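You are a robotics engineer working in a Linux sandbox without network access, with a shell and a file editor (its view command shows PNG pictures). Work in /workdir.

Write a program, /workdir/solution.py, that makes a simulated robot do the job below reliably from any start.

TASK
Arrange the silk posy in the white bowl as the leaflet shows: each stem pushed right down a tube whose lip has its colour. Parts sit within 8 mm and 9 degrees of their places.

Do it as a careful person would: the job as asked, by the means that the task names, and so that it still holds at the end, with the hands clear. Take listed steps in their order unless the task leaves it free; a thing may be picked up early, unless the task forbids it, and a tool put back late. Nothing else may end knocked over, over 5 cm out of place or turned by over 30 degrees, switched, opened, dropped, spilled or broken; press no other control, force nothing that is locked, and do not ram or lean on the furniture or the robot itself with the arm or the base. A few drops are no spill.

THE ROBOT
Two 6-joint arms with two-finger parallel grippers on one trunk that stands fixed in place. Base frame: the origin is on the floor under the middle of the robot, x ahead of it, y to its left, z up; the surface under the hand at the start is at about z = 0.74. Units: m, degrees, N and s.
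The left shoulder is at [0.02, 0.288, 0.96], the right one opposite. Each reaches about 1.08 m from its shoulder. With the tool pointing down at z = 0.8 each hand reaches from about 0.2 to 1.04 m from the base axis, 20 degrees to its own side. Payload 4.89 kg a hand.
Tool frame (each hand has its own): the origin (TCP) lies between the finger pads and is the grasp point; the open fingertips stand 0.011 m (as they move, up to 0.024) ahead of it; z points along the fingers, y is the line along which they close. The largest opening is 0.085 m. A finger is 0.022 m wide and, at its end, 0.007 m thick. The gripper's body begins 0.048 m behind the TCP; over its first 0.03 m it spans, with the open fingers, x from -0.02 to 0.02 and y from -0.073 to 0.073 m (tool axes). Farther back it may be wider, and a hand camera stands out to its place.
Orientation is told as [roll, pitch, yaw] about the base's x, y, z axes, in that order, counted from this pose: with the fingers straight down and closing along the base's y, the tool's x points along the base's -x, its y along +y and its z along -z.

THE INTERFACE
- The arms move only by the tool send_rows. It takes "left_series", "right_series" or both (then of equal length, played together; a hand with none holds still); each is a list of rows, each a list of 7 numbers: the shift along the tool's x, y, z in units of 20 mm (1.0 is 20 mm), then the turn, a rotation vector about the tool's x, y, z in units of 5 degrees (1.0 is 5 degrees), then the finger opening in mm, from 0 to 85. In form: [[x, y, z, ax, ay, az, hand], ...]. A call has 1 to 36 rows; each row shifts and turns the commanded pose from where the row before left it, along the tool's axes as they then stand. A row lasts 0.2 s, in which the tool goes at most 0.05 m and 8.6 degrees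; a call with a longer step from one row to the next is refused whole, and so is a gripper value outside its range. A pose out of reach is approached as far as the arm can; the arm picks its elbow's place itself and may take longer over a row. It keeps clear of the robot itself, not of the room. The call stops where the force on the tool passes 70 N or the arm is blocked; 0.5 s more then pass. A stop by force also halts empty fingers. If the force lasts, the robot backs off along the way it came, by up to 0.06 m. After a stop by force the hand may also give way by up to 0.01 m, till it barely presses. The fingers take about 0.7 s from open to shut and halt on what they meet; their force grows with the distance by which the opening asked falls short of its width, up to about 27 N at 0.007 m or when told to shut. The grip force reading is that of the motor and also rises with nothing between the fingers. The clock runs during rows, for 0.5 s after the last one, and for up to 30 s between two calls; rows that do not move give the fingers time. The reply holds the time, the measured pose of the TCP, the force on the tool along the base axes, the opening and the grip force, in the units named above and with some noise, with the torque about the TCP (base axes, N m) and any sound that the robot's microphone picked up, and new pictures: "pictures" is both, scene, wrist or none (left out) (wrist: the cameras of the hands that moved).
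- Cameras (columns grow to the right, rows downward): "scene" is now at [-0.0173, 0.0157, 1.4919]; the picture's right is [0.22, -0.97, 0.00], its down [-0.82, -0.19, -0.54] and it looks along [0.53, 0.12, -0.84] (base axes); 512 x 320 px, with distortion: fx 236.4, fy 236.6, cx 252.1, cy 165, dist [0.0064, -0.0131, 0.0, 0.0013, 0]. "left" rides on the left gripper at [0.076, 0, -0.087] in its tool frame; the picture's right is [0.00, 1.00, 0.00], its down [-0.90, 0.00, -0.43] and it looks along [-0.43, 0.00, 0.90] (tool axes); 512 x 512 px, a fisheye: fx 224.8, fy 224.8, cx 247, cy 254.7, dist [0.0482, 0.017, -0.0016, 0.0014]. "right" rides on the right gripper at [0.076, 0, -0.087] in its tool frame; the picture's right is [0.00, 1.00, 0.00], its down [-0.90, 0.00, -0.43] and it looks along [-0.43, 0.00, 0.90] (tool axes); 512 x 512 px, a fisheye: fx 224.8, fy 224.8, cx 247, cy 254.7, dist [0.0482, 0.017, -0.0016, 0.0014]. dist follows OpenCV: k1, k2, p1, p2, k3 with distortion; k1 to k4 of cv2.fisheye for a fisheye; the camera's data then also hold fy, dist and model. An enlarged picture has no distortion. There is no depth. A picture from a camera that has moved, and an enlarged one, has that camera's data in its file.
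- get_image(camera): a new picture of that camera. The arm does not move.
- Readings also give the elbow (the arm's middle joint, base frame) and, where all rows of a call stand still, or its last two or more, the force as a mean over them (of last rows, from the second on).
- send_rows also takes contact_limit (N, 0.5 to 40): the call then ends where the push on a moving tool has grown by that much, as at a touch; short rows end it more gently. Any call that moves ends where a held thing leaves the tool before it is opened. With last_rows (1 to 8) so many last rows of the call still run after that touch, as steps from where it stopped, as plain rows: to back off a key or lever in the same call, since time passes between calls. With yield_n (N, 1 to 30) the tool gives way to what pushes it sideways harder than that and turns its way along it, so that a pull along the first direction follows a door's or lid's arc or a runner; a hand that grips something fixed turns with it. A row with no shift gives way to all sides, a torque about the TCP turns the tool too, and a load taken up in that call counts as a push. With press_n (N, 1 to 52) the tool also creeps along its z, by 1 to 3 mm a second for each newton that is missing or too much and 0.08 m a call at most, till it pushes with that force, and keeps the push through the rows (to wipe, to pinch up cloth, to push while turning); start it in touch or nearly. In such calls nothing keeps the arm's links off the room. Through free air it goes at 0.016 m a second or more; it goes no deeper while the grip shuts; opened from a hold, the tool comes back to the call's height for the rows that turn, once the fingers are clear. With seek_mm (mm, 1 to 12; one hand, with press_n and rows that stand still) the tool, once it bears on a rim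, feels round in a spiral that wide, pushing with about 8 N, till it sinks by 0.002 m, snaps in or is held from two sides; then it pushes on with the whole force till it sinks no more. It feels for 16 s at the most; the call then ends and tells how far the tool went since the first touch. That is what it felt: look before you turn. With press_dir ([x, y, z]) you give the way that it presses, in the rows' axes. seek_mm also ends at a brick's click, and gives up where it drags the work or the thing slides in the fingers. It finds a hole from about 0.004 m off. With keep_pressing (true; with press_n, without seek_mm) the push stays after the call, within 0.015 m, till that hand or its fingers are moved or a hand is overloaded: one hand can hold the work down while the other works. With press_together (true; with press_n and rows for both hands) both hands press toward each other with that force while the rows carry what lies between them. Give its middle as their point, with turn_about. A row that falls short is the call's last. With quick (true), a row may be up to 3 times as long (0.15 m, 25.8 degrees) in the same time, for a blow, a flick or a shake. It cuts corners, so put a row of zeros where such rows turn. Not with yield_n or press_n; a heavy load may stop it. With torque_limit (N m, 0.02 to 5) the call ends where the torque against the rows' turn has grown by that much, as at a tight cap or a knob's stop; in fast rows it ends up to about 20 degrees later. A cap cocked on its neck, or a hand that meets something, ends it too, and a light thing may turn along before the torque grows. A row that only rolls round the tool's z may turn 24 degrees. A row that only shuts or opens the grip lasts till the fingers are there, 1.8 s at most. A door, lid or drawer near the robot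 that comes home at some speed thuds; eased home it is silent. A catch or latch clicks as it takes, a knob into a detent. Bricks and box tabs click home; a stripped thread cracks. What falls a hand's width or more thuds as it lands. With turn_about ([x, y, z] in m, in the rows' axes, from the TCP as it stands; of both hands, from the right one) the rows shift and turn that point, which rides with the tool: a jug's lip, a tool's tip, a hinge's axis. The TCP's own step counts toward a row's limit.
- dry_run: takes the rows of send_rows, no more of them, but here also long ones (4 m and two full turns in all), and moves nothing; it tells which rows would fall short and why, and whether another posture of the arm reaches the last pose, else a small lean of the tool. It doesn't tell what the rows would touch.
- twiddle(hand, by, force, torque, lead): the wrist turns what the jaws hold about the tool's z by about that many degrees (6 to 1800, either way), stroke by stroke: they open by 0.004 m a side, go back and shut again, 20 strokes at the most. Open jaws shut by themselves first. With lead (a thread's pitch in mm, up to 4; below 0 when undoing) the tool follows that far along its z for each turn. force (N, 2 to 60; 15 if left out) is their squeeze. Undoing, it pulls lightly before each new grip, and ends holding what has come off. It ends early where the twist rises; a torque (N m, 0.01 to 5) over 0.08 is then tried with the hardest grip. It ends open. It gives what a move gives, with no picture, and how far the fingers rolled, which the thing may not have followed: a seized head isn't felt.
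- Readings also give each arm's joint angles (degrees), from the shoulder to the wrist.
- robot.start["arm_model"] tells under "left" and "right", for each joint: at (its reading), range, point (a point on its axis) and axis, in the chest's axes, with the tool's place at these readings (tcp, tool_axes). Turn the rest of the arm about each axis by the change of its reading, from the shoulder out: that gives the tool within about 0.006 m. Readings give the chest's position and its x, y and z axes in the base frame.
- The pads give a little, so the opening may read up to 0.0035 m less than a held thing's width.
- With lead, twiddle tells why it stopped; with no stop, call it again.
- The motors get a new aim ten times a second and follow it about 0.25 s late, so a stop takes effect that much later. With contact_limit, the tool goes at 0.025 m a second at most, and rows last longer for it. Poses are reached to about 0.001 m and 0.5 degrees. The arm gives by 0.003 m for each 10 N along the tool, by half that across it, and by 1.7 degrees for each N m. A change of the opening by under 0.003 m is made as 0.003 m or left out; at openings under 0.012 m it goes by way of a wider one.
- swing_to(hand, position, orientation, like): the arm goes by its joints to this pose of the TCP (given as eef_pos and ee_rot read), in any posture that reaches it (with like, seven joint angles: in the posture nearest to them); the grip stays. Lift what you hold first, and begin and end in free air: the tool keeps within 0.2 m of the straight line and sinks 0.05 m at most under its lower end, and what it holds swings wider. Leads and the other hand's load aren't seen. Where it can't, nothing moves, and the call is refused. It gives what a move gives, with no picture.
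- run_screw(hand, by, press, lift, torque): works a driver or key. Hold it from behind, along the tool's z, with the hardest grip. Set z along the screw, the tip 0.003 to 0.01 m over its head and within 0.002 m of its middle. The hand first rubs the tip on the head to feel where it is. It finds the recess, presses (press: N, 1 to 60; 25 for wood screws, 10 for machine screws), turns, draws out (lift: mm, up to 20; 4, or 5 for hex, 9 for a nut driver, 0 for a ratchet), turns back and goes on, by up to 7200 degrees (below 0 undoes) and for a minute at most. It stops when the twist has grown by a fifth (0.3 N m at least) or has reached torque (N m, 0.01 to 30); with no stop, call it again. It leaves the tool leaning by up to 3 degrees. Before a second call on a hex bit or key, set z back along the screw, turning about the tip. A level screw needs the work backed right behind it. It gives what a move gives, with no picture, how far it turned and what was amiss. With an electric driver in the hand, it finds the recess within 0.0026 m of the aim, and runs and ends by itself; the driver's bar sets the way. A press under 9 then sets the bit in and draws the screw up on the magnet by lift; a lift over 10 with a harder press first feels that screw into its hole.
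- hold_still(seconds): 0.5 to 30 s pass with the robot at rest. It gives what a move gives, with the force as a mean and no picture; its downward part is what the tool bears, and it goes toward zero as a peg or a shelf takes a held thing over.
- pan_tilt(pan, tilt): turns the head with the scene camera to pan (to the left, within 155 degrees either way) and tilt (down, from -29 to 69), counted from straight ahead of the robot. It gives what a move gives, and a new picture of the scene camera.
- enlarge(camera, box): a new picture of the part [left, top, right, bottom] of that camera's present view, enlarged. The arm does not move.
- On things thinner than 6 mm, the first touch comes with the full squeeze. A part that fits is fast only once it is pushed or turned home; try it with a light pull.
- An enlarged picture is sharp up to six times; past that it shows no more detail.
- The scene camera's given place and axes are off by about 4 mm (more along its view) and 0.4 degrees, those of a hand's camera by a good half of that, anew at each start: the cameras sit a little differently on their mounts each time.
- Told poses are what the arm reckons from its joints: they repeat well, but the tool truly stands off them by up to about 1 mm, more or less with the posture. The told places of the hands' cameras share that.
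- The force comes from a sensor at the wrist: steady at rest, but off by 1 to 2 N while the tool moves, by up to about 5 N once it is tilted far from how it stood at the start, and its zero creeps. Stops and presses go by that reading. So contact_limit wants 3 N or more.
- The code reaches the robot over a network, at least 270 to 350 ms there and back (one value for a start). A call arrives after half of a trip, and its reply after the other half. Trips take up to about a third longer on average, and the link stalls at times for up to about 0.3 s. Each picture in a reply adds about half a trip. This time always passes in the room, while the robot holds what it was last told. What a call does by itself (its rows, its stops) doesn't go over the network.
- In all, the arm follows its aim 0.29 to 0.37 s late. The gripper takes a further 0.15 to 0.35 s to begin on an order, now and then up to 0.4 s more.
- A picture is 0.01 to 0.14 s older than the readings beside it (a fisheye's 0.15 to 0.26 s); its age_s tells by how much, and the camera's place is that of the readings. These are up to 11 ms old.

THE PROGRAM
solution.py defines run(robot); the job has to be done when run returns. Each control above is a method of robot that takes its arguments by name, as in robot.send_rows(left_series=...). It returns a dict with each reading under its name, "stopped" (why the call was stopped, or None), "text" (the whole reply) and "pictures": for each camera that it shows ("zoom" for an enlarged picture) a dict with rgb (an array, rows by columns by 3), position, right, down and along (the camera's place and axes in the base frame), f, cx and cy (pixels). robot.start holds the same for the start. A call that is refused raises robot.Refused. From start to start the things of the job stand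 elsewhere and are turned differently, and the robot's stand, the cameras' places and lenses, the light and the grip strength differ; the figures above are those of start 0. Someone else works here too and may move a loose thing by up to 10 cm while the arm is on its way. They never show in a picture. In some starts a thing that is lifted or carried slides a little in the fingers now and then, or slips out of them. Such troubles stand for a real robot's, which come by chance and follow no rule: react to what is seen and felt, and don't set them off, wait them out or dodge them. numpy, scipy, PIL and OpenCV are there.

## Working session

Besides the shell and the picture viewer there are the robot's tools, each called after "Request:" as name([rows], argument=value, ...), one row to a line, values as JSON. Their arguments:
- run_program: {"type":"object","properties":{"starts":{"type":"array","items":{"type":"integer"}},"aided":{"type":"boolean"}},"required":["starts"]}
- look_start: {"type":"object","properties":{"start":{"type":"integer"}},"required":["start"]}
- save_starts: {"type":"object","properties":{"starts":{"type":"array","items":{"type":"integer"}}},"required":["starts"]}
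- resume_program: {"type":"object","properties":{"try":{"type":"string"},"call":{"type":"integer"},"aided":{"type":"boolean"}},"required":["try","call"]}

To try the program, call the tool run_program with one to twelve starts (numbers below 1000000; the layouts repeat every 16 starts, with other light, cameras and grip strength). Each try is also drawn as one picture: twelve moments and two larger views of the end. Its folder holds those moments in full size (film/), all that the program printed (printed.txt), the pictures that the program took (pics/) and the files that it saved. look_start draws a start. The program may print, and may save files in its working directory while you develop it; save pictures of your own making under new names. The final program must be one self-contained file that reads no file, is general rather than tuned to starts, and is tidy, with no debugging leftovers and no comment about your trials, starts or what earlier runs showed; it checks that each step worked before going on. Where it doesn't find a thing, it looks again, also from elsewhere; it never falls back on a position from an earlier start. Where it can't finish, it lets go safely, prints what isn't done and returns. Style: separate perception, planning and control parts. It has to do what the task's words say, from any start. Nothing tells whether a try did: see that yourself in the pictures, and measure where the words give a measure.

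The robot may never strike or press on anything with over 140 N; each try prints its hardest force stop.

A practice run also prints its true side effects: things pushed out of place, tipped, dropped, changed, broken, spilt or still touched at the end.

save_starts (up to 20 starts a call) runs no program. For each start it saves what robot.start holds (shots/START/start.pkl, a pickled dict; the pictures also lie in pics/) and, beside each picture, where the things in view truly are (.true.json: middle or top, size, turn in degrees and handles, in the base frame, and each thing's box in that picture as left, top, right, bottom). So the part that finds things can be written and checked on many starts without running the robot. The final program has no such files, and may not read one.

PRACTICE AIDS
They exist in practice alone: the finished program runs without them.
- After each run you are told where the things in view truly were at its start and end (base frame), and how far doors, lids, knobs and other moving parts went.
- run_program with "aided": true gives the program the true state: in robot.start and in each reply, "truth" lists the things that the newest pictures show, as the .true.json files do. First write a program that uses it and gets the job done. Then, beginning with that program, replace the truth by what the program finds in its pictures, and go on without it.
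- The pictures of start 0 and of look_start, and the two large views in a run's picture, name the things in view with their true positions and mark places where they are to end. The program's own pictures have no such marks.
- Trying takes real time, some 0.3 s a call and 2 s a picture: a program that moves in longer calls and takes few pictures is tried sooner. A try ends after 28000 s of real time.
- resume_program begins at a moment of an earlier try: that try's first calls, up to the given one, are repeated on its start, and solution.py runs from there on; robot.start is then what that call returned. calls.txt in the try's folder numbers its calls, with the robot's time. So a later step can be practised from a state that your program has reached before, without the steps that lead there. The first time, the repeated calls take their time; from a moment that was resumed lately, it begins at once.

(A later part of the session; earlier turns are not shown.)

```bash
cd /workdir && wc -l src/*.py && cat src/a_common.py && cat build.py hook.py ed.py
```

```text
  248 src/a_common.py
  512 src/b_vision.py
  546 src/c_planning.py
  426 src/d_control.py
 1732 total
"""Arranges the silk posy in the white bowl, in the order of the leaflet.

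Perception finds the bowl, the blocks, the leaflet and the stems in pictures of
the two hand cameras. Planning chooses grips, a hand-over and paths that keep
clear of all these. Control moves the arms and checks every step.

Lengths are in metres and angles in degrees, in the robot's base frame.
"""
from contextlib import contextmanager, suppress
from dataclasses import dataclass, field, replace
from functools import cache
from itertools import cycle, product

import cv2
import numpy as np
from scipy import ndimage
from scipy.optimize import least_squares
from scipy.spatial.transform import Rotation

# =============================================================================
# Geometry, and the shapes of the things
# =============================================================================

X, Y, UP = np.eye(3)
TABLE = 0.74
RANDOM = np.random.default_rng(0)


def length(v):
    return np.linalg.norm(v, axis=-1)


def dot(a, b):
    return np.sum(a * b, axis=-1)


def unit(v):
    v = np.asarray(v, float)
    return v / np.maximum(length(v), 1e-9)[..., None]


def heading(degrees):
    """The level unit vector at that bearing."""
    a = np.radians(degrees)
    return np.stack([np.cos(a), np.sin(a), np.zeros_like(a)], -1)


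def turn(axis, degrees):
    return Rotation.from_rotvec(unit(axis) * np.radians(degrees)).as_matrix()


def frame(z, x):
    """The rotation with the given z axis whose x axis is nearest to x."""
    z = unit(z)
    y = unit(np.cross(z, x))
    return np.stack(np.broadcast_arrays(np.cross(y, z), y, z), -1)


def angle_between(a, b):
    return np.degrees(np.arccos(np.clip(dot(unit(a), unit(b)), -1, 1)))


def grid(*ranges):
    """All combinations of the given values, along the last axis."""
    return np.stack(np.meshgrid(*ranges, indexing="ij"), -1)


def pose(axes, place):
    """A pose is a 4 by 4 matrix. Most functions here also take whole stacks of them."""
    result = np.zeros(np.broadcast_shapes(np.shape(axes)[:-2], np.shape(place)[:-1]) + (4, 4))
    result[..., :3, :3], result[..., :3, 3], result[..., 3, 3] = axes, place, 1
    return result


def carried(poses, points):
    """Points that are given in the poses' own axes, in the base frame."""
    return points @ np.swapaxes(poses[..., :3, :3], -1, -2) + poses[..., None, :3, 3]


def within(poses, points):
    """Points of the base frame, in the poses' own axes."""
    return (points - poses[..., None, :3, 3]) @ poses[..., :3, :3]


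def shifted(poses, shift):
    return pose(poses[..., :3, :3], poses[..., :3, 3] + shift)


def backed(poses, distance):
    """The tool's poses drawn back along its fingers."""
    return shifted(poses, -distance * poses[..., :3, 2])


def tilt(poses):
    return angle_between(poses[..., :3, 2], -UP)


def box_distance(points, low, high):
    outside = np.maximum(low - points, points - high)
    return length(np.maximum(outside, 0)) + np.minimum(outside.max(-1), 0)


def hand_boxes(gap):
    """The lowest and highest corners of boxes round the hand's parts, in the tool's axes."""
    h = gap * 500
    finger = np.array([[[-11, h, 18.5], [11, h + 7, 24.5]],
                       [[-11, h, -12.5], [11, h + 12.5, 18.5]],
                       [[-15, h - 1, -31], [15, h + 30, -11.5]]])
    body = [[[-22, -h - 45, -48], [22, h + 45, -31]],
            [[-24, -73, -95], [24, 73, -48]],
            [[-42, -42, -135], [42, 42, -90]],
            [[30, -20, -125], [100, 20, -75]],
            [[-61, -21, -126], [-28, 21, -75]]]
    return np.concatenate([finger, np.sort(finger * [1, -1, 1], 1), body]) / 1000


@dataclass(frozen=True)
class Kind:
    """A kind of stem. Places along it count from the tip of its stick."""
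    name: str
    count: int
    length: float
    bare: float      # length of the bare stick
    head: float      # place of the middle of the head
    width: float     # of the head
    colour: str      # of the head
    lip: str         # colour of the lips of its tubes
    ring: tuple      # those lips in the bowl: radius, height, outward lean, bearing
    slant: float     # between the stem and the fingers that put it in


LEAF = Kind("leaf sprig", 4, 0.122, 0.063, 0.095, 0.036, "green", "lime", (0.062, 0.8118, 36, 0), 64)
LAVENDER = Kind("lavender stem", 4, 0.119, 0.068, 0.095, 0.015, "purple", "purple", (0.0714, 0.8117, 36, 45), 38)
CREAM = Kind("cream rose", 4, 0.125, 0.083, 0.111, 0.040, "cream", "cream", (0.0447, 0.8154, 24, 45), 28)
PINK = Kind("pink rose", 4, 0.145, 0.103, 0.131, 0.040, "pink", "pink", (0.026, 0.8169, 15.5, 0), 20)
RED = Kind("red rose", 1, 0.162, 0.118, 0.147, 0.044, "red", "red", (0.0, 0.8179, 0, 0), 12)
KINDS = (LEAF, LAVENDER, CREAM, PINK, RED)  # in the order of the leaflet
TUBES = [(kind, 90 * i) for kind in KINDS for i in range(kind.count)]

STICK_RADIUS = 0.0023
TUBE_DEPTH = 0.030
LIP_RADIUS, LIP_HEIGHT = 0.0076, 0.0045
BOWL_RADIUS, BOWL_RIM = 0.081, 0.791
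BLOCK_HALF, BLOCK_TOP, HOLE_BOTTOM = 0.091, 0.7745, 0.748
LEAFLET_WIDTH, LEAFLET_TOP = 0.427, 1.005
LEAFLET_FACE = unit([-0.866, 0, 0.5])  # the normal of its slanted front, in its own axes


@dataclass(eq=False)
class Stem:
    kind: Kind
    tip: np.ndarray
    axis: np.ndarray  # from the tip to the head
    score: float = 1.0

    def at(self, place):
        return self.tip + np.multiply.outer(place, self.axis)

    @property
    def head(self):
        return self.at(self.kind.head)

    @property
    def ends(self):
        return self.at(np.array([0, self.kind.length]))

    @property
    def is_upright(self):
        return self.axis[2] > 0.9

    def moved(self, by):
        """The stem after the motion that a pose stands for."""
        return replace(self, tip=carried(by, self.tip[None])[0], axis=by[:3, :3] @ self.axis)

    def spheres(self):
        """Centres and radii of spheres that fill the stem's shape."""
        kind = self.kind
        if kind is LEAF:
            head = [(0.070, 0.007), (0.082, 0.014), (0.095, 0.018), (0.106, 0.017)]
        elif kind is LAVENDER:
            head = [(place, 0.0078) for place in np.linspace(0.077, 0.112, 6)]
        else:
            head = [(kind.bare + 0.004, 0.004), (kind.bare + 0.011, 0.008), (kind.head - 0.002, kind.width / 2)]
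        places, radii = np.array([(place, STICK_RADIUS) for place in np.arange(0.002, kind.bare, 0.004)] + head).T
        return self.at(places), radii


def spheres_of(stems):
    parts = [stem.spheres() for stem in stems] + [(np.zeros((0, 3)), np.zeros(0))]
    return tuple(np.concatenate(part) for part in zip(*parts))


@dataclass
class Placed:
    """Where a thing stands on the table, and how it is turned."""
    x: float
    y: float
    yaw: float

    @property
    def centre(self):
        return np.array([self.x, self.y, TABLE])

    def local(self, points):
        return (points - self.centre) @ turn(UP, self.yaw)


class Bowl(Placed):
    def tube(self, index):
        """The middle of the top of a tube's lip, and the tube's upward axis."""
        kind, step = TUBES[index]
        radius, height, lean, bearing = kind.ring
        out, lean = heading(self.yaw + bearing + step), np.radians(lean)
        return self.centre + out * radius + UP * (height - TABLE), out * np.sin(lean) + UP * np.cos(lean)

    def lips(self):
        return np.array([top - axis * LIP_HEIGHT / 2 for top, axis in map(self.tube, range(len(TUBES)))])

    def seated(self, index):
        """The stem as it stands when it is right down that tube."""
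        lip, axis = self.tube(index)
        return Stem(TUBES[index][0], lip - axis * TUBE_DEPTH, axis)


@dataclass
class Scene:
    """All that is known about the table."""
    bowl: Bowl = None
    leaflet: Placed = None  # the middle of its lower front edge
    blocks: list = field(default_factory=list)
    loose: list = field(default_factory=list)  # stems that are not yet in the bowl
    filled: set = field(default_factory=set)   # tubes that hold their stem
    table: np.ndarray = None                   # the cells of the table top
    clutter: np.ndarray = None                 # places where other things stand on it
    given_up: set = field(default_factory=set)  # kinds whose tubes cannot all be filled

    def posy(self, tubes=()):
        """The stems in the bowl, once those tubes are filled as well."""
        return [self.bowl.seated(index) for index in sorted(self.filled.union(tubes))]

    def is_at_block(self, point, margin):
        return any(np.abs(block.local(point)[:2]).max() < BLOCK_HALF + margin for block in self.blocks)

    def free_tubes(self, kind):
        return [index for index, tube in enumerate(TUBES) if tube[0] is kind and index not in self.filled]

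    def next_kind(self):
        return next((kind for kind in KINDS if self.free_tubes(kind) and kind not in self.given_up), None)
import glob,sys
text=''.join(open(f).read() for f in sorted(glob.glob('/workdir/src/[a-d]_*.py')))
for extra in sys.argv[1:]: text+=open(extra).read()
open('/workdir/solution.py','w').write(text); compile(text,'s','exec'); print(len(text.splitlines()),'lines')


# ---- dev hook ----
import pickle as _pk, time as _time, traceback as _tb, builtins as _bi
_LOG = open('dev.txt', 'w', buffering=1); _EV = []; _S = dict(t=0, n=0, pic=None, truth=[], F=None)
def _log(*a): _bi.print(f"[{_S['n']:4d} {_S['t']:6.1f}]", *a, file=_LOG)
def print(*a): _log('PRINT', *a); _bi.print(f"[{_S['n']}]", *a)
def _st(x): return x and (KINDS.index(x.kind), x.tip.copy(), x.axis.copy(), x.score)
def _state(f):
    sc = f.scene
    return dict(bowl=sc.bowl and vars(sc.bowl).copy(), leaflet=sc.leaflet and vars(sc.leaflet).copy(), blocks=[vars(b).copy() for b in sc.blocks], loose=[_st(x) for x in sc.loose], filled=set(sc.filled),
                arms=[dict(pose=a.pose, opening=a.opening, asked=a.asked, held=_st(a.held), cam=vars(a.camera).copy()) for a in f.arms])
class _Robot:
    def __init__(s, r): s.r = r; s.start = r.start; s.Refused = r.Refused
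    def __getattr__(s, k):
        def call(**kw):
            rep = getattr(s.r, k)(**kw); _S['n'] += 1; _S['t'] = rep.get('t', _S['t']); _S['rep'] = rep
            if rep.get('stopped') and 'as much as was asked' not in rep['stopped']: _log('   stop:', rep['stopped'][:200])
            for w in ('short', 'sound', 'microphone', 'thud'):
                if w in rep['text'][:rep['text'].find('truth')]: i = rep['text'].find(w); _log('   TEXT', rep['text'][max(0, i - 60):i + 160].replace('\n', ' ')); break
            if k == 'enlarge': _S['truth'] = rep.get('truth', [])
            return rep
        return call
def _mm(v): return np.round(np.array(v) * 1000, 1).tolist()
def _hold(h):
    sl = np.degrees(np.arctan2(-h.axis[0], -h.axis[2])); pl = place_held(h)
    return f'pl {pl*1000:.1f} sl {sl:.1f} side {np.degrees(np.arcsin(h.axis[1])):.1f} at {_mm(h.at(pl))} score {h.score:.2f}'
def _true(x):
    c = x.at(x.kind.length / 2); ts = [np.array(t['centre']) - c for t in _S['truth'] if t['name'] == x.kind.name]
    e = min(ts, key=length, default=None)
    return '' if e is None or length(e) > .04 else f'truth-me {_mm(e)} along {e@x.axis*1000:.1f}'
def _wrap(cls, name, before=None, after=None):
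    old = getattr(cls, name) if cls else globals()[name]
    def new(*a, **k):
        c = before(*a, **k) if before else None
        r = old(*a, **k)
        if after: after(r, c, *a, **k)
        return r
    setattr(cls, name, new) if cls else globals().__setitem__(name, new)
def _save(): _pk.dump(_EV, open('events.pkl', 'wb'))
def _ev(tag, **k): _EV.append(dict(tag=tag, n=_S['n'], state=_state(_S['F']), truth=_S['truth'], **k))
_wrap(Arm, 'follow', None, lambda r, c, a, p, **k: (not k and a.distance_to(p[-1]) > .004) and _log('  off goal', a.side, r, _mm(a.pose[:3, 3] - p[-1][:3, 3]), p[-1][:3, 3].round(2)))
def _look(r, c, f, arm, *a): r.n = _S['n']; r.side = arm.side; _ev('look', side=arm.side)
_wrap(Florist, 'look', None, _look)
def _stock(r, c, f):
    sc = f.scene; _log('STOCK', np.round(list(vars(sc.bowl).values()), 4), 'blocks', len(sc.blocks), *[f'{x.kind.name[:4]} {x.score:.2f}' for x in sc.loose]); _ev('stock', table=sc.table, clutter=sc.clutter)
_wrap(Florist, 'take_stock', None, _stock)
_wrap(None, 'measure_stem', None, lambda r, c, v, x, sc: (_log('  stem', x.kind.name, x.head.round(3), 'NONE' if r is None else f'score {r.score:.2f} dtip {_mm(r.tip-x.tip)} dhead {_mm(r.head-x.head)} z {_mm([r.tip[2]-TABLE, r.head[2]-TABLE])} {_true(r)}'), _ev('stem', views=[w.n for w in v], before=_st(x), after=_st(r))))
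_wrap(None, 'measure_held', None, lambda r, c, v, x: (_log('  held', 'NONE' if r is None else f'score {r.score:.2f} dtip {_mm(r.tip-x.tip)} dhead {_mm(r.head-x.head)} {_true(r)}'), _ev('held', views=[w.n for w in v], before=_st(x), after=_st(r))))
_wrap(Florist, 'measure_hold', None, lambda r, c, f, a: _log('  hold', a.side, _hold(a.held), 'gap', a.opening))
_wrap(Florist, 'grip', lambda f, g: _log('GRIP', g.arm.side, g.stem.kind.name, g.stem.head.round(3), _hold(g.stem.moved(np.linalg.inv(g.pose))), f'gap {g.gap} cost {g.cost:.1f} tilt {tilt(g.pose):.0f}'), lambda r, c, f, g: _log('  got', r, g.arm.opening))
def _tipe(a, g):
    if not a.held: return ''
    e = a.load.tip - a.held.moved(g).tip; ax = a.load.axis; return f'tip off {length(np.cross(e, ax))*1000:.1f}'
_wrap(Arm, 'touches', None, lambda r, c, a, g, *x, **k: _log('  feel', a.side, r, f'left {a.distance_to(g)*1000:.1f}', _tipe(a, g), _S['rep'][a.side + '_contact_force'], a.opening))
_wrap(Arm, 'move', None, lambda r, c, a, g, *x: x == (0.003,) and _log('  pre', _tipe(a, g)))
_wrap(None, 'is_seated', None, lambda r, c, v, x: (r or _log('  NOT SEATED', x.kind.name, len(v), _true(x)), _ev('seated', views=[w.n for w in v], stem=_st(x), ok=r)))
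_wrap(None, 'refine_bowl', None, lambda r, c, v, b: _log('  bowl', r and (_mm([r.x - b.x, r.y - b.y]), round(float(r.yaw - b.yaw), 1)), [len(sight_lips(w, r or b)) for w in v]))
_wrap(None, 'plan_insertion', None, lambda r, c, a, h, sc: a.held is h and _log('INSERT', a.side, r and (r[0], int(r[1]))))
_wrap(Florist, 'insert', None, lambda r, c, f, a: (_log('  inserted', r, len(f.scene.filled)), _ev('insert', ok=r), _save()))
_wrap(Florist, 'put_down', lambda f, a: _log('PUT DOWN', a.side))
def run(robot):
    t0 = _time.time(); f = _S['F'] = Florist(_Robot(robot))
    try: _bi.print('done', f.arrange()); f.withdraw()
    except Exception: _log(_tb.format_exc()); _bi.print('CRASH', _tb.format_exc()[-300:])
    _ev('end'); _save(); _bi.print('filled', len(f.scene.filled), 't', _S['t'], 'real', round(_time.time() - t0), 'cpu', round(_time.process_time()), 'MB', __import__('resource').getrusage(0).ru_maxrss >> 10)
import re
A,B,C,D=['/workdir/src/'+x for x in ('a_common.py','b_vision.py','c_planning.py','d_control.py')]
def sub(f,a,b,n=1):
    s=open(f).read(); assert s.count(a)==n,(f,a,s.count(a)); open(f,'w').write(s.replace(a,b))
def between(f,a,b,new):
    s=open(f).read(); i=s.index(a); j=s.index(b,i); open(f,'w').write(s[:i]+new+s[j:])
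```

```bash
cd /workdir && cat src/b_vision.py | head -420
```

```text
# =============================================================================
# Perception
# =============================================================================

WOOD = np.array([0.28, -0.32])  # log red/green and log blue/green of the table in white light


def ramp(x, zero, one):
    return np.clip((x - zero) / (one - zero), 0, 1)


@dataclass
class Camera:
    """What has been learnt about one hand camera: its colour cast and its mounting error."""
    cast: np.ndarray = field(default_factory=lambda: np.zeros(2))
    shift: np.ndarray = field(default_factory=lambda: np.zeros(3))
    twist: np.ndarray = field(default_factory=lambda: np.zeros(3))


class View:
    """An enlarged picture, as maps that tell how well each pixel fits each colour."""

    def __init__(self, picture, camera):
        self.camera = camera
        self.told_place = np.array(picture["position"], float)
        self.told_axes = np.array([picture[k] for k in ("right", "down", "along")], float).T
        self.focal, self.middle = picture["f"], np.array([picture["cx"], picture["cy"]])
        self.remount()
        smooth = cv2.GaussianBlur(picture["rgb"].astype(np.float32), (0, 0), 0.8)
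        red, light, blue = cv2.split(np.log(smooth + 4))
        a, b = red - light - float(camera.cast[0]), blue - light - float(camera.cast[1])
        unclipped = ramp(smooth.max(-1), 245, 225)
        crimson = ramp(a - 1.2 * b, 0.65, 0.95) * ramp(a, 0.6, 0.9) * ramp(b, -0.35, -0.15)
        self.maps = dict(
            light=light, warm=a, cold=b, front=np.full_like(light, 2.0),
            green=ramp(-a - 0.35 * b, 0.04, 0.4) * unclipped,
            lime=ramp(-a, 0.2, 0.38),
            purple=ramp(np.minimum(b - 0.2, b - 0.8 * a), 0, 0.2),
            pink=ramp(a, 0.3, 0.42) * ramp(b, -0.03, 0.12) * ramp(b - 0.6 * a, 0.05, -0.05) * (1 - crimson),
            red=crimson,
            cream=ramp(a, 0.17, 0.12) * np.maximum(
                ramp(a, -0.03, 0.01) * ramp(b, -0.04, -0.08) * ramp(b, -0.36, -0.26), 1 - unclipped),
            white=ramp(np.hypot(a, b), 0.18, 0.09) * ramp(light - float(np.median(light)), -0.3, 0.1),
            wood=ramp(a, 0.12, 0.18) * ramp(a, 0.55, 0.45) * ramp(b, -0.08, -0.16))
        self.maps["stick"] = cv2.GaussianBlur(cv2.dilate(self.maps["green"], np.ones((5, 5))), (0, 0), 1.5)

    def remount(self):
        self.place = self.told_place + self.told_axes @ self.camera.shift
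        self.axes = self.told_axes @ Rotation.from_rotvec(self.camera.twist).as_matrix()

    def project(self, points):
        local = (points - self.place) @ self.axes
        return local[..., :2] * (self.focal / np.maximum(local[..., 2:], 1e-3)) + self.middle

    def shows(self, points, border=0):
        return np.all(np.abs(self.project(points) - 255.5) < 255.5 - border, -1)

    def sample(self, colour, points):
        """The map's value where the points appear; NaN outside the picture."""
        pixels = self.project(points).astype(np.float32).reshape(-1, 2)
        count = len(pixels)
        pixels = np.resize(pixels, (count // 512 + 1, 512, 2))
        values = cv2.remap(self.maps[colour], pixels, None, cv2.INTER_LINEAR, borderValue=np.nan)
        return values.ravel()[:count].reshape(points.shape[:-1])

    def depth(self, points):
        return (points - self.place) @ self.axes[:, 2]

    def cover(self, corners, depth):
        """Notes that what lies deeper than that is hidden inside the outline of those corners."""
        mask = np.zeros((512, 512), np.uint8)
        cv2.fillConvexPoly(mask, cv2.convexHull(np.round(self.project(corners)).astype(np.int32)), 1)
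        np.minimum(self.maps["front"], depth, out=self.maps["front"], where=mask > 0)

    def cover_with_hand(self, tool, gap):
        for box in hand_boxes(gap):
            corners = carried(tool, grid(*box.T).reshape(-1, 3))
            if self.depth(corners).min() > 0.02:
                self.cover(corners, self.depth(corners).min())

    def cover_with_heads(self, stems):
        around = heading(np.arange(0, 360, 30)) @ self.axes.T
        for centre, radius in zip(*spheres_of(stems)):
            if radius > 0.005 and self.depth(centre) > 0.04 and self.shows(centre, -60):
                self.cover(centre + around * (radius + 0.002), self.depth(centre) + 0.02)

    def is_covered(self, points):
        return self.sample("front", points) < self.depth(points)

    def level_with(self, points, height):
        """Where the lines of sight to the points cross that height."""
        rays = points - self.place
        return self.place + rays * ((height - self.place[2]) / np.minimum(rays[..., 2:], -1e-6))


def pooled(values, default=0.0):
    """The mean over the views that have a value."""
    values = np.asarray(values)
    seen = np.isfinite(values).sum(0)
    return np.where(seen > 0, np.nansum(values, 0) / np.maximum(seen, 1), default)


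def evidence(views, colour, points, default=0.0):
    return pooled([view.sample(colour, points) for view in views], default)


def colour_cast(pictures):
    """The colour cast of the camera that took these pictures, from the wood of the table."""
    views = [View(picture, Camera()) for picture in pictures]
    table = grid(np.arange(0.36, 0.72, 0.005), np.arange(-0.38, 0.68, 0.005), [TABLE])
    return np.array([np.nanmedian([view.sample(tint, table) for view in views]) for tint in ("warm", "cold")]) - WOOD


def maximise(score, start, spread, rounds=10, samples=150):
    """Cross-entropy search: the best parameters near the start, and their score."""
    mean, cover = np.array(start, float), np.diag(np.square(spread))
    for _ in range(rounds):
        trials = RANDOM.multivariate_normal(mean, cover, samples, method="cholesky")
        best = trials[np.argsort(-score(trials))[:samples // 8]]
        cover = 0.25 * cover + 0.75 * (best - mean).T @ (best - mean) / len(best)
        mean = best.mean(0)
    return mean, float(score(mean[None])[0])


def placed_points(poses, points):
    """The points (in a thing's own axes) for each row x, y, yaw of the poses."""
    along, across = heading(poses[:, 2])[:, None], heading(poses[:, 2] + 90)[:, None]
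    origin = np.column_stack([poses[:, :2], np.zeros(len(poses))])[:, None]
    return origin + points[:, :1] * along + points[:, 1:2] * across + points[:, 2:] * UP


# ----- the bowl --------------------------------------------------------------

def search_bowl(views):
    """The bowl's rough place, from its white rim round green foam and then from its lips."""
    step = 0.003
    cells = grid(np.arange(0.25, 0.9, step), np.arange(-0.45, 0.75, step), [BOWL_RIM])[:, :, 0]
    radius = length(grid(np.arange(-30, 31), np.arange(-30, 31))) * step
    rim, foam = np.abs(radius - 0.078) < 0.003, radius < 0.07
    fit = (cv2.filter2D(evidence(views, "white", cells), -1, rim / rim.sum())
           * cv2.filter2D(evidence(views, "green", cells), -1, foam / foam.sum()))
    x, y, _ = cells.reshape(-1, 3)[fit.argmax()]
    upright = Bowl(0, 0, 0)
    rings = {kind.lip: np.vstack([upright.tube(i)[0] + 0.005 * heading(np.arange(0, 360, 60))
                                  for i, (k, _) in enumerate(TUBES) if k is kind]) for kind in KINDS}

    def score(poses):
        return sum(evidence(views, lip, placed_points(poses, ring)).mean(1) for lip, ring in rings.items())

    near = np.arange(-0.009, 0.01, 0.003)
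    poses = grid(x + near, y + near, np.arange(-45, 45, 3)).reshape(-1, 3)
    return Bowl(*maximise(score, poses[score(poses).argmax()], [0.002, 0.002, 2], 5, 80)[0])


def sight_lips(view, bowl):
    """For each lip that shows clearly: its tube, and the ray to its middle in the camera's axes."""
    shifts = grid(*[np.arange(-0.005, 0.0051, 0.0005)] * 2).reshape(-1, 2)
    around = heading(np.arange(0, 360, 22.5))[:, :2]
    sightings = []
    for index, (kind, _) in enumerate(TUBES):
        top, axis = bowl.tube(index)
        middle = top - axis * LIP_HEIGHT / 2
        if not view.shows(middle, 15) or view.is_covered(middle):
            continue
        plane = frame(middle - view.place, view.axes[:, 0])[:, :2].T
        outward = around @ plane
        rise = (outward @ axis)[:, None]
        outline = middle + LIP_RADIUS * unit(outward - rise * axis) + np.sign(rise) * axis * LIP_HEIGHT / 2
        outline = outline + (shifts @ plane)[:, None]
        fit = np.nan_to_num(view.sample(kind.lip, outline - 0.001 * outward)
                            - view.sample(kind.lip, outline + 0.001 * outward)).mean(1)
        if fit.max() > 0.4:
            weight = np.maximum(fit - 0.75 * fit.max(), 0)
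            seen = middle + weight @ shifts @ plane / weight.sum()
            sightings.append((view, index, unit((seen - view.place) @ view.axes)))
    return sightings


def lip_misses(sightings, bowl):
    """By how many millimetres each ray misses its lip."""
    middles = bowl.lips()
    local = np.array([(middles[index] - view.place) @ view.axes for view, index, _ in sightings])
    return 1000 * np.cross(local, np.array([ray for _, _, ray in sightings]))


def refine_bowl(views, bowl):
    """The bowl fitted to the lips near where they are expected, or None if they are not there."""
    expected = np.array([bowl.x, bowl.y, bowl.yaw])

    def misses(values):
        return np.append(lip_misses(sightings, Bowl(*values)), 0.2 * (values - expected) * [1000, 1000, 1])

    for _ in range(2):
        sightings = [s for view in views for s in sight_lips(view, bowl)]
        if len(sightings) < 2:
            return None
        bowl = Bowl(*least_squares(misses, expected, x_scale=[0.001, 0.001, 1], loss="soft_l1", f_scale=0.3).x)
    agree = length(lip_misses(sightings, bowl)) < 1.2
    return bowl if agree.sum() >= 2 and agree.mean() >= 0.5 else None


def calibrate(views, cameras, bowl):
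    """Finds the mounting errors of the cameras together with the bowl's place, which it returns."""
    likely = np.repeat([0.003, np.radians(0.3)], 3)

    def misses(values):
        for camera, error in zip(cameras, values[3:].reshape(-1, 6) * likely):
            camera.shift, camera.twist = error[:3], error[3:]
        for view in views:
            view.remount()
        return np.concatenate([lip_misses(sightings, Bowl(*values[:3])).ravel(), 0.5 * values[3:]])

    values = np.concatenate([[bowl.x, bowl.y, bowl.yaw], np.zeros(6 * len(cameras))])
    for _ in range(3):
        sightings = [s for view in views for s in sight_lips(view, Bowl(*values[:3]))]
        if len(sightings) < len(TUBES):
            return None
        values = least_squares(misses, values, x_scale="jac", loss="soft_l1", f_scale=0.7).x
        misses(values)
    return Bowl(*values[:3])


# ----- the blocks and the leaflet --------------------------------------------

CELL = 0.004
CELLS = grid(np.arange(0.16, 0.96, CELL), np.arange(-0.56, 0.84, CELL), [TABLE])[:, :, 0]


def search_rectangles(image, half, count):
    """The poses of the rectangles of that size that stand out most brightly in an image over CELLS."""
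    reach = np.arange(-60, 61) * CELL
    yaws, fits = np.arange(-45, 45, 3), []
    for yaw in yaws:
        edge = np.max(np.abs(grid(reach, reach) @ turn(UP, yaw)[:2, :2]) - half, -1)
        inside, outside = np.abs(edge + 0.007) < 0.005, np.abs(edge - 0.007) < 0.005
        fits.append(cv2.filter2D(image, -1, inside / inside.sum() - outside / outside.sum()))
    fits, poses = np.array(fits), []
    for _ in range(count):
        k, i, j = np.unravel_index(fits.argmax(), fits.shape)
        poses.append(np.array([*CELLS[i, j, :2], yaws[k]]))
        fits[:, length(CELLS - CELLS[i, j]) < 2 * min(half)] = -np.inf
    return poses


def edge_fit(views, colour, poses, inside, outside):
    """For each pose, the share of an outline across which the colour's map steps down."""
    inside, outside = placed_points(poses, inside), placed_points(poses, outside)
    steps = [np.clip((view.sample(colour, inside) - view.sample(colour, outside)) / 0.3, -0.3, 1) for view in views]
    return pooled(steps).mean(1)


def block_fit(views, poses):
    side = grid([1.0], np.linspace(-0.9, 0.9, 12), [0.0]).reshape(-1, 3)
    square = np.vstack([side @ turn(UP, a) for a in (0, 90, 180, 270)])
    return edge_fit(views, "light", poses, *[square * (BLOCK_HALF + d) + UP * BLOCK_TOP for d in (-0.002, 0.002)])


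def find_blocks(views):
    cells = CELLS + UP * (BLOCK_TOP - TABLE)
    image = evidence(views, "light", cells, 4.0)
    wood = ndimage.uniform_filter(evidence(views, "wood", cells), 45)
    blocks = []
    for pose in search_rectangles(image, (BLOCK_HALF, BLOCK_HALF), 8):
        pose, fit = maximise(lambda poses: block_fit(views, poses), pose, [0.003, 0.003, 2], 8, 80)
        if fit > 0.65 and wood[cell_of(pose)] > 0.4:
            blocks.append(Placed(*pose))
    return blocks


def cell_of(points):
    index = np.round((points[..., :2] - CELLS[0, 0, :2]) / CELL).astype(int)
    return tuple(np.moveaxis(np.clip(index, 0, np.array(CELLS.shape[:2]) - 1), -1, 0))


def find_leaflet(views):
    slope = np.cross(Y, LEAFLET_FACE)

    def outline(inset):
        half = LEAFLET_WIDTH / 2 - inset
        foot = [slope * inset + Y * half * t for t in np.linspace(-0.98, 0.98, 20)]
        sides = [slope * t + Y * half * side for side in (-1, 1) for t in np.linspace(0.01, 0.08, 6)]
        return np.array(foot + sides) + UP * TABLE

    paper = evidence(views, "white", CELLS) * (CELLS[..., 0] > 0.5)
    pose = search_rectangles(paper, (0.06, LEAFLET_WIDTH / 2), 1)[0]
    pose[:2] -= 0.06 * heading(pose[2])[:2]
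    for inset, spread in ((0.012, [0.02, 0.02, 4]), (0.004, [0.005, 0.008, 1])):
        inside, outside = outline(inset), outline(-inset)
        pose, fit = maximise(lambda poses: edge_fit(views, "white", poses, inside, outside), pose, spread)
    return Placed(*pose) if fit > 0.5 else None


# ----- the stems -------------------------------------------------------------

def hidden(view, points, scene):
    """Whether something hides the points or, for points on the table, the bowl or the leaflet is behind them."""
    result = view.is_covered(points)
    if scene is None:
        return result
    result |= length((view.level_with(points, BOWL_RIM) - scene.bowl.centre)[..., :2]) < BOWL_RADIUS + 0.002
    if scene.leaflet:
        eye = scene.leaflet.local(view.place)
        rays = scene.leaflet.local(points) - eye
        hit = eye - rays * (eye @ LEAFLET_FACE / np.minimum(rays @ LEAFLET_FACE, -1e-6))[..., None]
        result |= (np.abs(hit[..., 1]) < LEAFLET_WIDTH / 2 + 0.003) & (hit[..., 2] > -0.002)
    low = points[..., 2] < BLOCK_TOP
    at_top = view.level_with(points[low], BLOCK_TOP)
    for block in scene.blocks:
        result[low] |= np.abs(block.local(at_top)[:, :2]).max(-1) < BLOCK_HALF
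    return result


class Template:
    """Probes in and round a stem's image: each has a place on the stem and offsets across and along
    that image. The stick and its tip ought to be green, the head of its own colour, and the probes
    just outside of them not."""
    WEIGHTS = np.array([0.5, -0.45, 0.12, -0.12, 0.38, -0.2])
    STICK_FIRST = WEIGHTS * [1, 1, 1, 1, 0.25, 0.25]
    UNSEEN = np.array([0.3, 0.3, 0.7, 0.1, 0.3, 0.3])
    HEAD = 4  # the group of the probes on the head

    def __init__(self, kind):
        def row(places, across=(0.0,)):
            return grid(places, across, [0.0]).reshape(-1, 3)

        def ring(radius, bearings):
            return np.column_stack([np.full(len(bearings), kind.head), radius * heading(bearings)[:, [1, 0]]])

        stick, end = np.linspace(0.004, kind.bare, 12), np.array([0.001, 0.0025, 0.005])
        groups = [row(stick, [-0.0015, 0.0015]), row(stick, [-0.0035, 0.0035]), row(end), row(-end)]
        if kind is LEAF:
            groups += [row(np.linspace(0.078, 0.108, 5), [-0.007, 0, 0.007]), ring(0.031, np.arange(-120, 121, 30))]
        elif kind is LAVENDER:
            groups += [row(np.linspace(0.073, 0.116, 6), [-0.003, 0.003]),
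                       np.vstack([row([0.085, 0.105], [-0.011, 0.011]),
                                  grid([0.073], [-0.002, 0.002], [-0.008]).reshape(-1, 3),
                                  grid([0.116], [-0.002, 0.002], [0.008]).reshape(-1, 3)])]
        else:
            groups += [ring(0.011, np.arange(0, 360, 40)), ring(kind.width / 2 + 0.003, np.arange(0, 360, 30))]
        self.kind, self.probes = kind, np.vstack(groups)
        self.member = np.repeat(np.eye(len(groups)), [len(group) for group in groups], 0)
        self.on_stick = self.member[:, :self.HEAD].any(1)

    def points(self, view, tips, axes):
        sight = unit(tips + axes * self.kind.length / 2 - view.place)
        across = unit(np.cross(axes, sight))
        return tips[:, None] + self.probes @ np.stack([axes, across, np.cross(sight, across)], 1)

    def usable(self, view, stem, scene):
        """The probes that neither the scene nor the stem's own head hides."""
        points = self.points(view, stem.tip[None], stem.axis[None])[0]
        beside_head = length(np.cross(stem.head - view.place, unit(points - view.place))) > 0.5 * self.kind.width
        return (beside_head | ~self.on_stick) & ~hidden(view, points, scene)

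    def fit(self, views, usable, tips, axes):
        """For each stem, the mean evidence in each group of probes."""
        doubt = 0.15 * self.member.sum(0)
        total, count, split = np.tile(doubt * self.UNSEEN, (len(tips), 1)), doubt, self.on_stick.sum()
        for view, mask in zip(views, usable):
            points = self.points(view, tips, axes)
            values = np.hstack([view.sample("green", points[:, :split]), view.sample(self.kind.colour, points[:, split:])])
            seen = np.isfinite(values) & mask
            total, count = total + np.where(seen, values, 0) @ self.member, count + seen @ self.member
        return total / count


TEMPLATES = {kind: Template(kind) for kind in KINDS}


def refine_stem(views, stem, scene=None, spread=0.003, rounds=10, weights=Template.WEIGHTS):
    """The stem moved to where it fits the views best."""
    template = TEMPLATES[stem.kind]
    views = [view for view in views if view.shows(stem.at(np.array([0, 0.5, 1]) * stem.kind.length)).any()]
    usable = [template.usable(view, stem, scene) for view in views]
    heights, in_hole = (-np.inf, np.inf), scene and stem.is_upright and scene.is_at_block(stem.tip, -0.005)
    if in_hole:
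        heights = (HOLE_BOTTOM, HOLE_BOTTOM)
    elif scene and scene.table[cell_of(stem.tip)]:
        heights = (TABLE, HOLE_BOTTOM) if stem.is_upright else (TABLE + STICK_RADIUS, np.inf)
    sideways = frame(stem.axis, np.roll(stem.axis, 1) + [0.1, 0.2, -0.3]).T

    def poses(shifts):
        tips = stem.tip + shifts[:, :3] @ sideways
        tips[:, 2] = np.clip(tips[:, 2], *heights)
        heads = tips + UP if in_hole else stem.head + shifts[:, [3, 4, 2]] @ sideways
        return tips, unit(heads - tips)

    def fits(shifts):
        return template.fit(views, usable, *poses(shifts))

    best = maximise(lambda shifts: fits(shifts) @ weights, np.zeros(5), np.full(5, spread), rounds, 120)[0][None]
    tips, axes = poses(best)
    return Stem(stem.kind, tips[0], axes[0], float(fits(best)[0] @ Template.WEIGHTS))


def measure_stem(views, stem, scene):
    """A loose stem as it lies near where it is expected, or None."""
    tries = [refine_stem(views, stem, scene, spread) for spread in (0.003, 0.006, 0.012)]
    if max(each.score for each in tries) < 0.62:
        others = [other for other in scene.loose if other is not stem] + scene.posy()
        nearby = find_stems(views, scene, length(CELLS - stem.head * [1, 1, 0] - TABLE * UP) < 0.08, [stem.kind])
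        tries += [each for each in nearby if not is_ghost(views, each, others)]
    best = max(tries, key=lambda each: each.score - 2 * length(each.head - stem.head))
    best = refine_stem(views, best, scene, 0.0015, 10, Template.STICK_FIRST)
    return best if best.score > 0.38 else None


def measure_held(views, stem):
    """A stem in a hand as it is near where it is expected, or None."""
    tries = [refine_stem(views, stem, None, spread, 12, Template.STICK_FIRST) for spread in (0.002, 0.005, 0.012)]
    best = max(tries, key=lambda each: each.score - 2 * length(each.head - stem.head))
    best = refine_stem(views, best, None, 0.0015, 12, Template.STICK_FIRST)
    return best if best.score > 0.3 else None


def is_seated(views, stem):
    """Whether the views show the head of such a stem in that place."""
    template = TEMPLATES[stem.kind]
```

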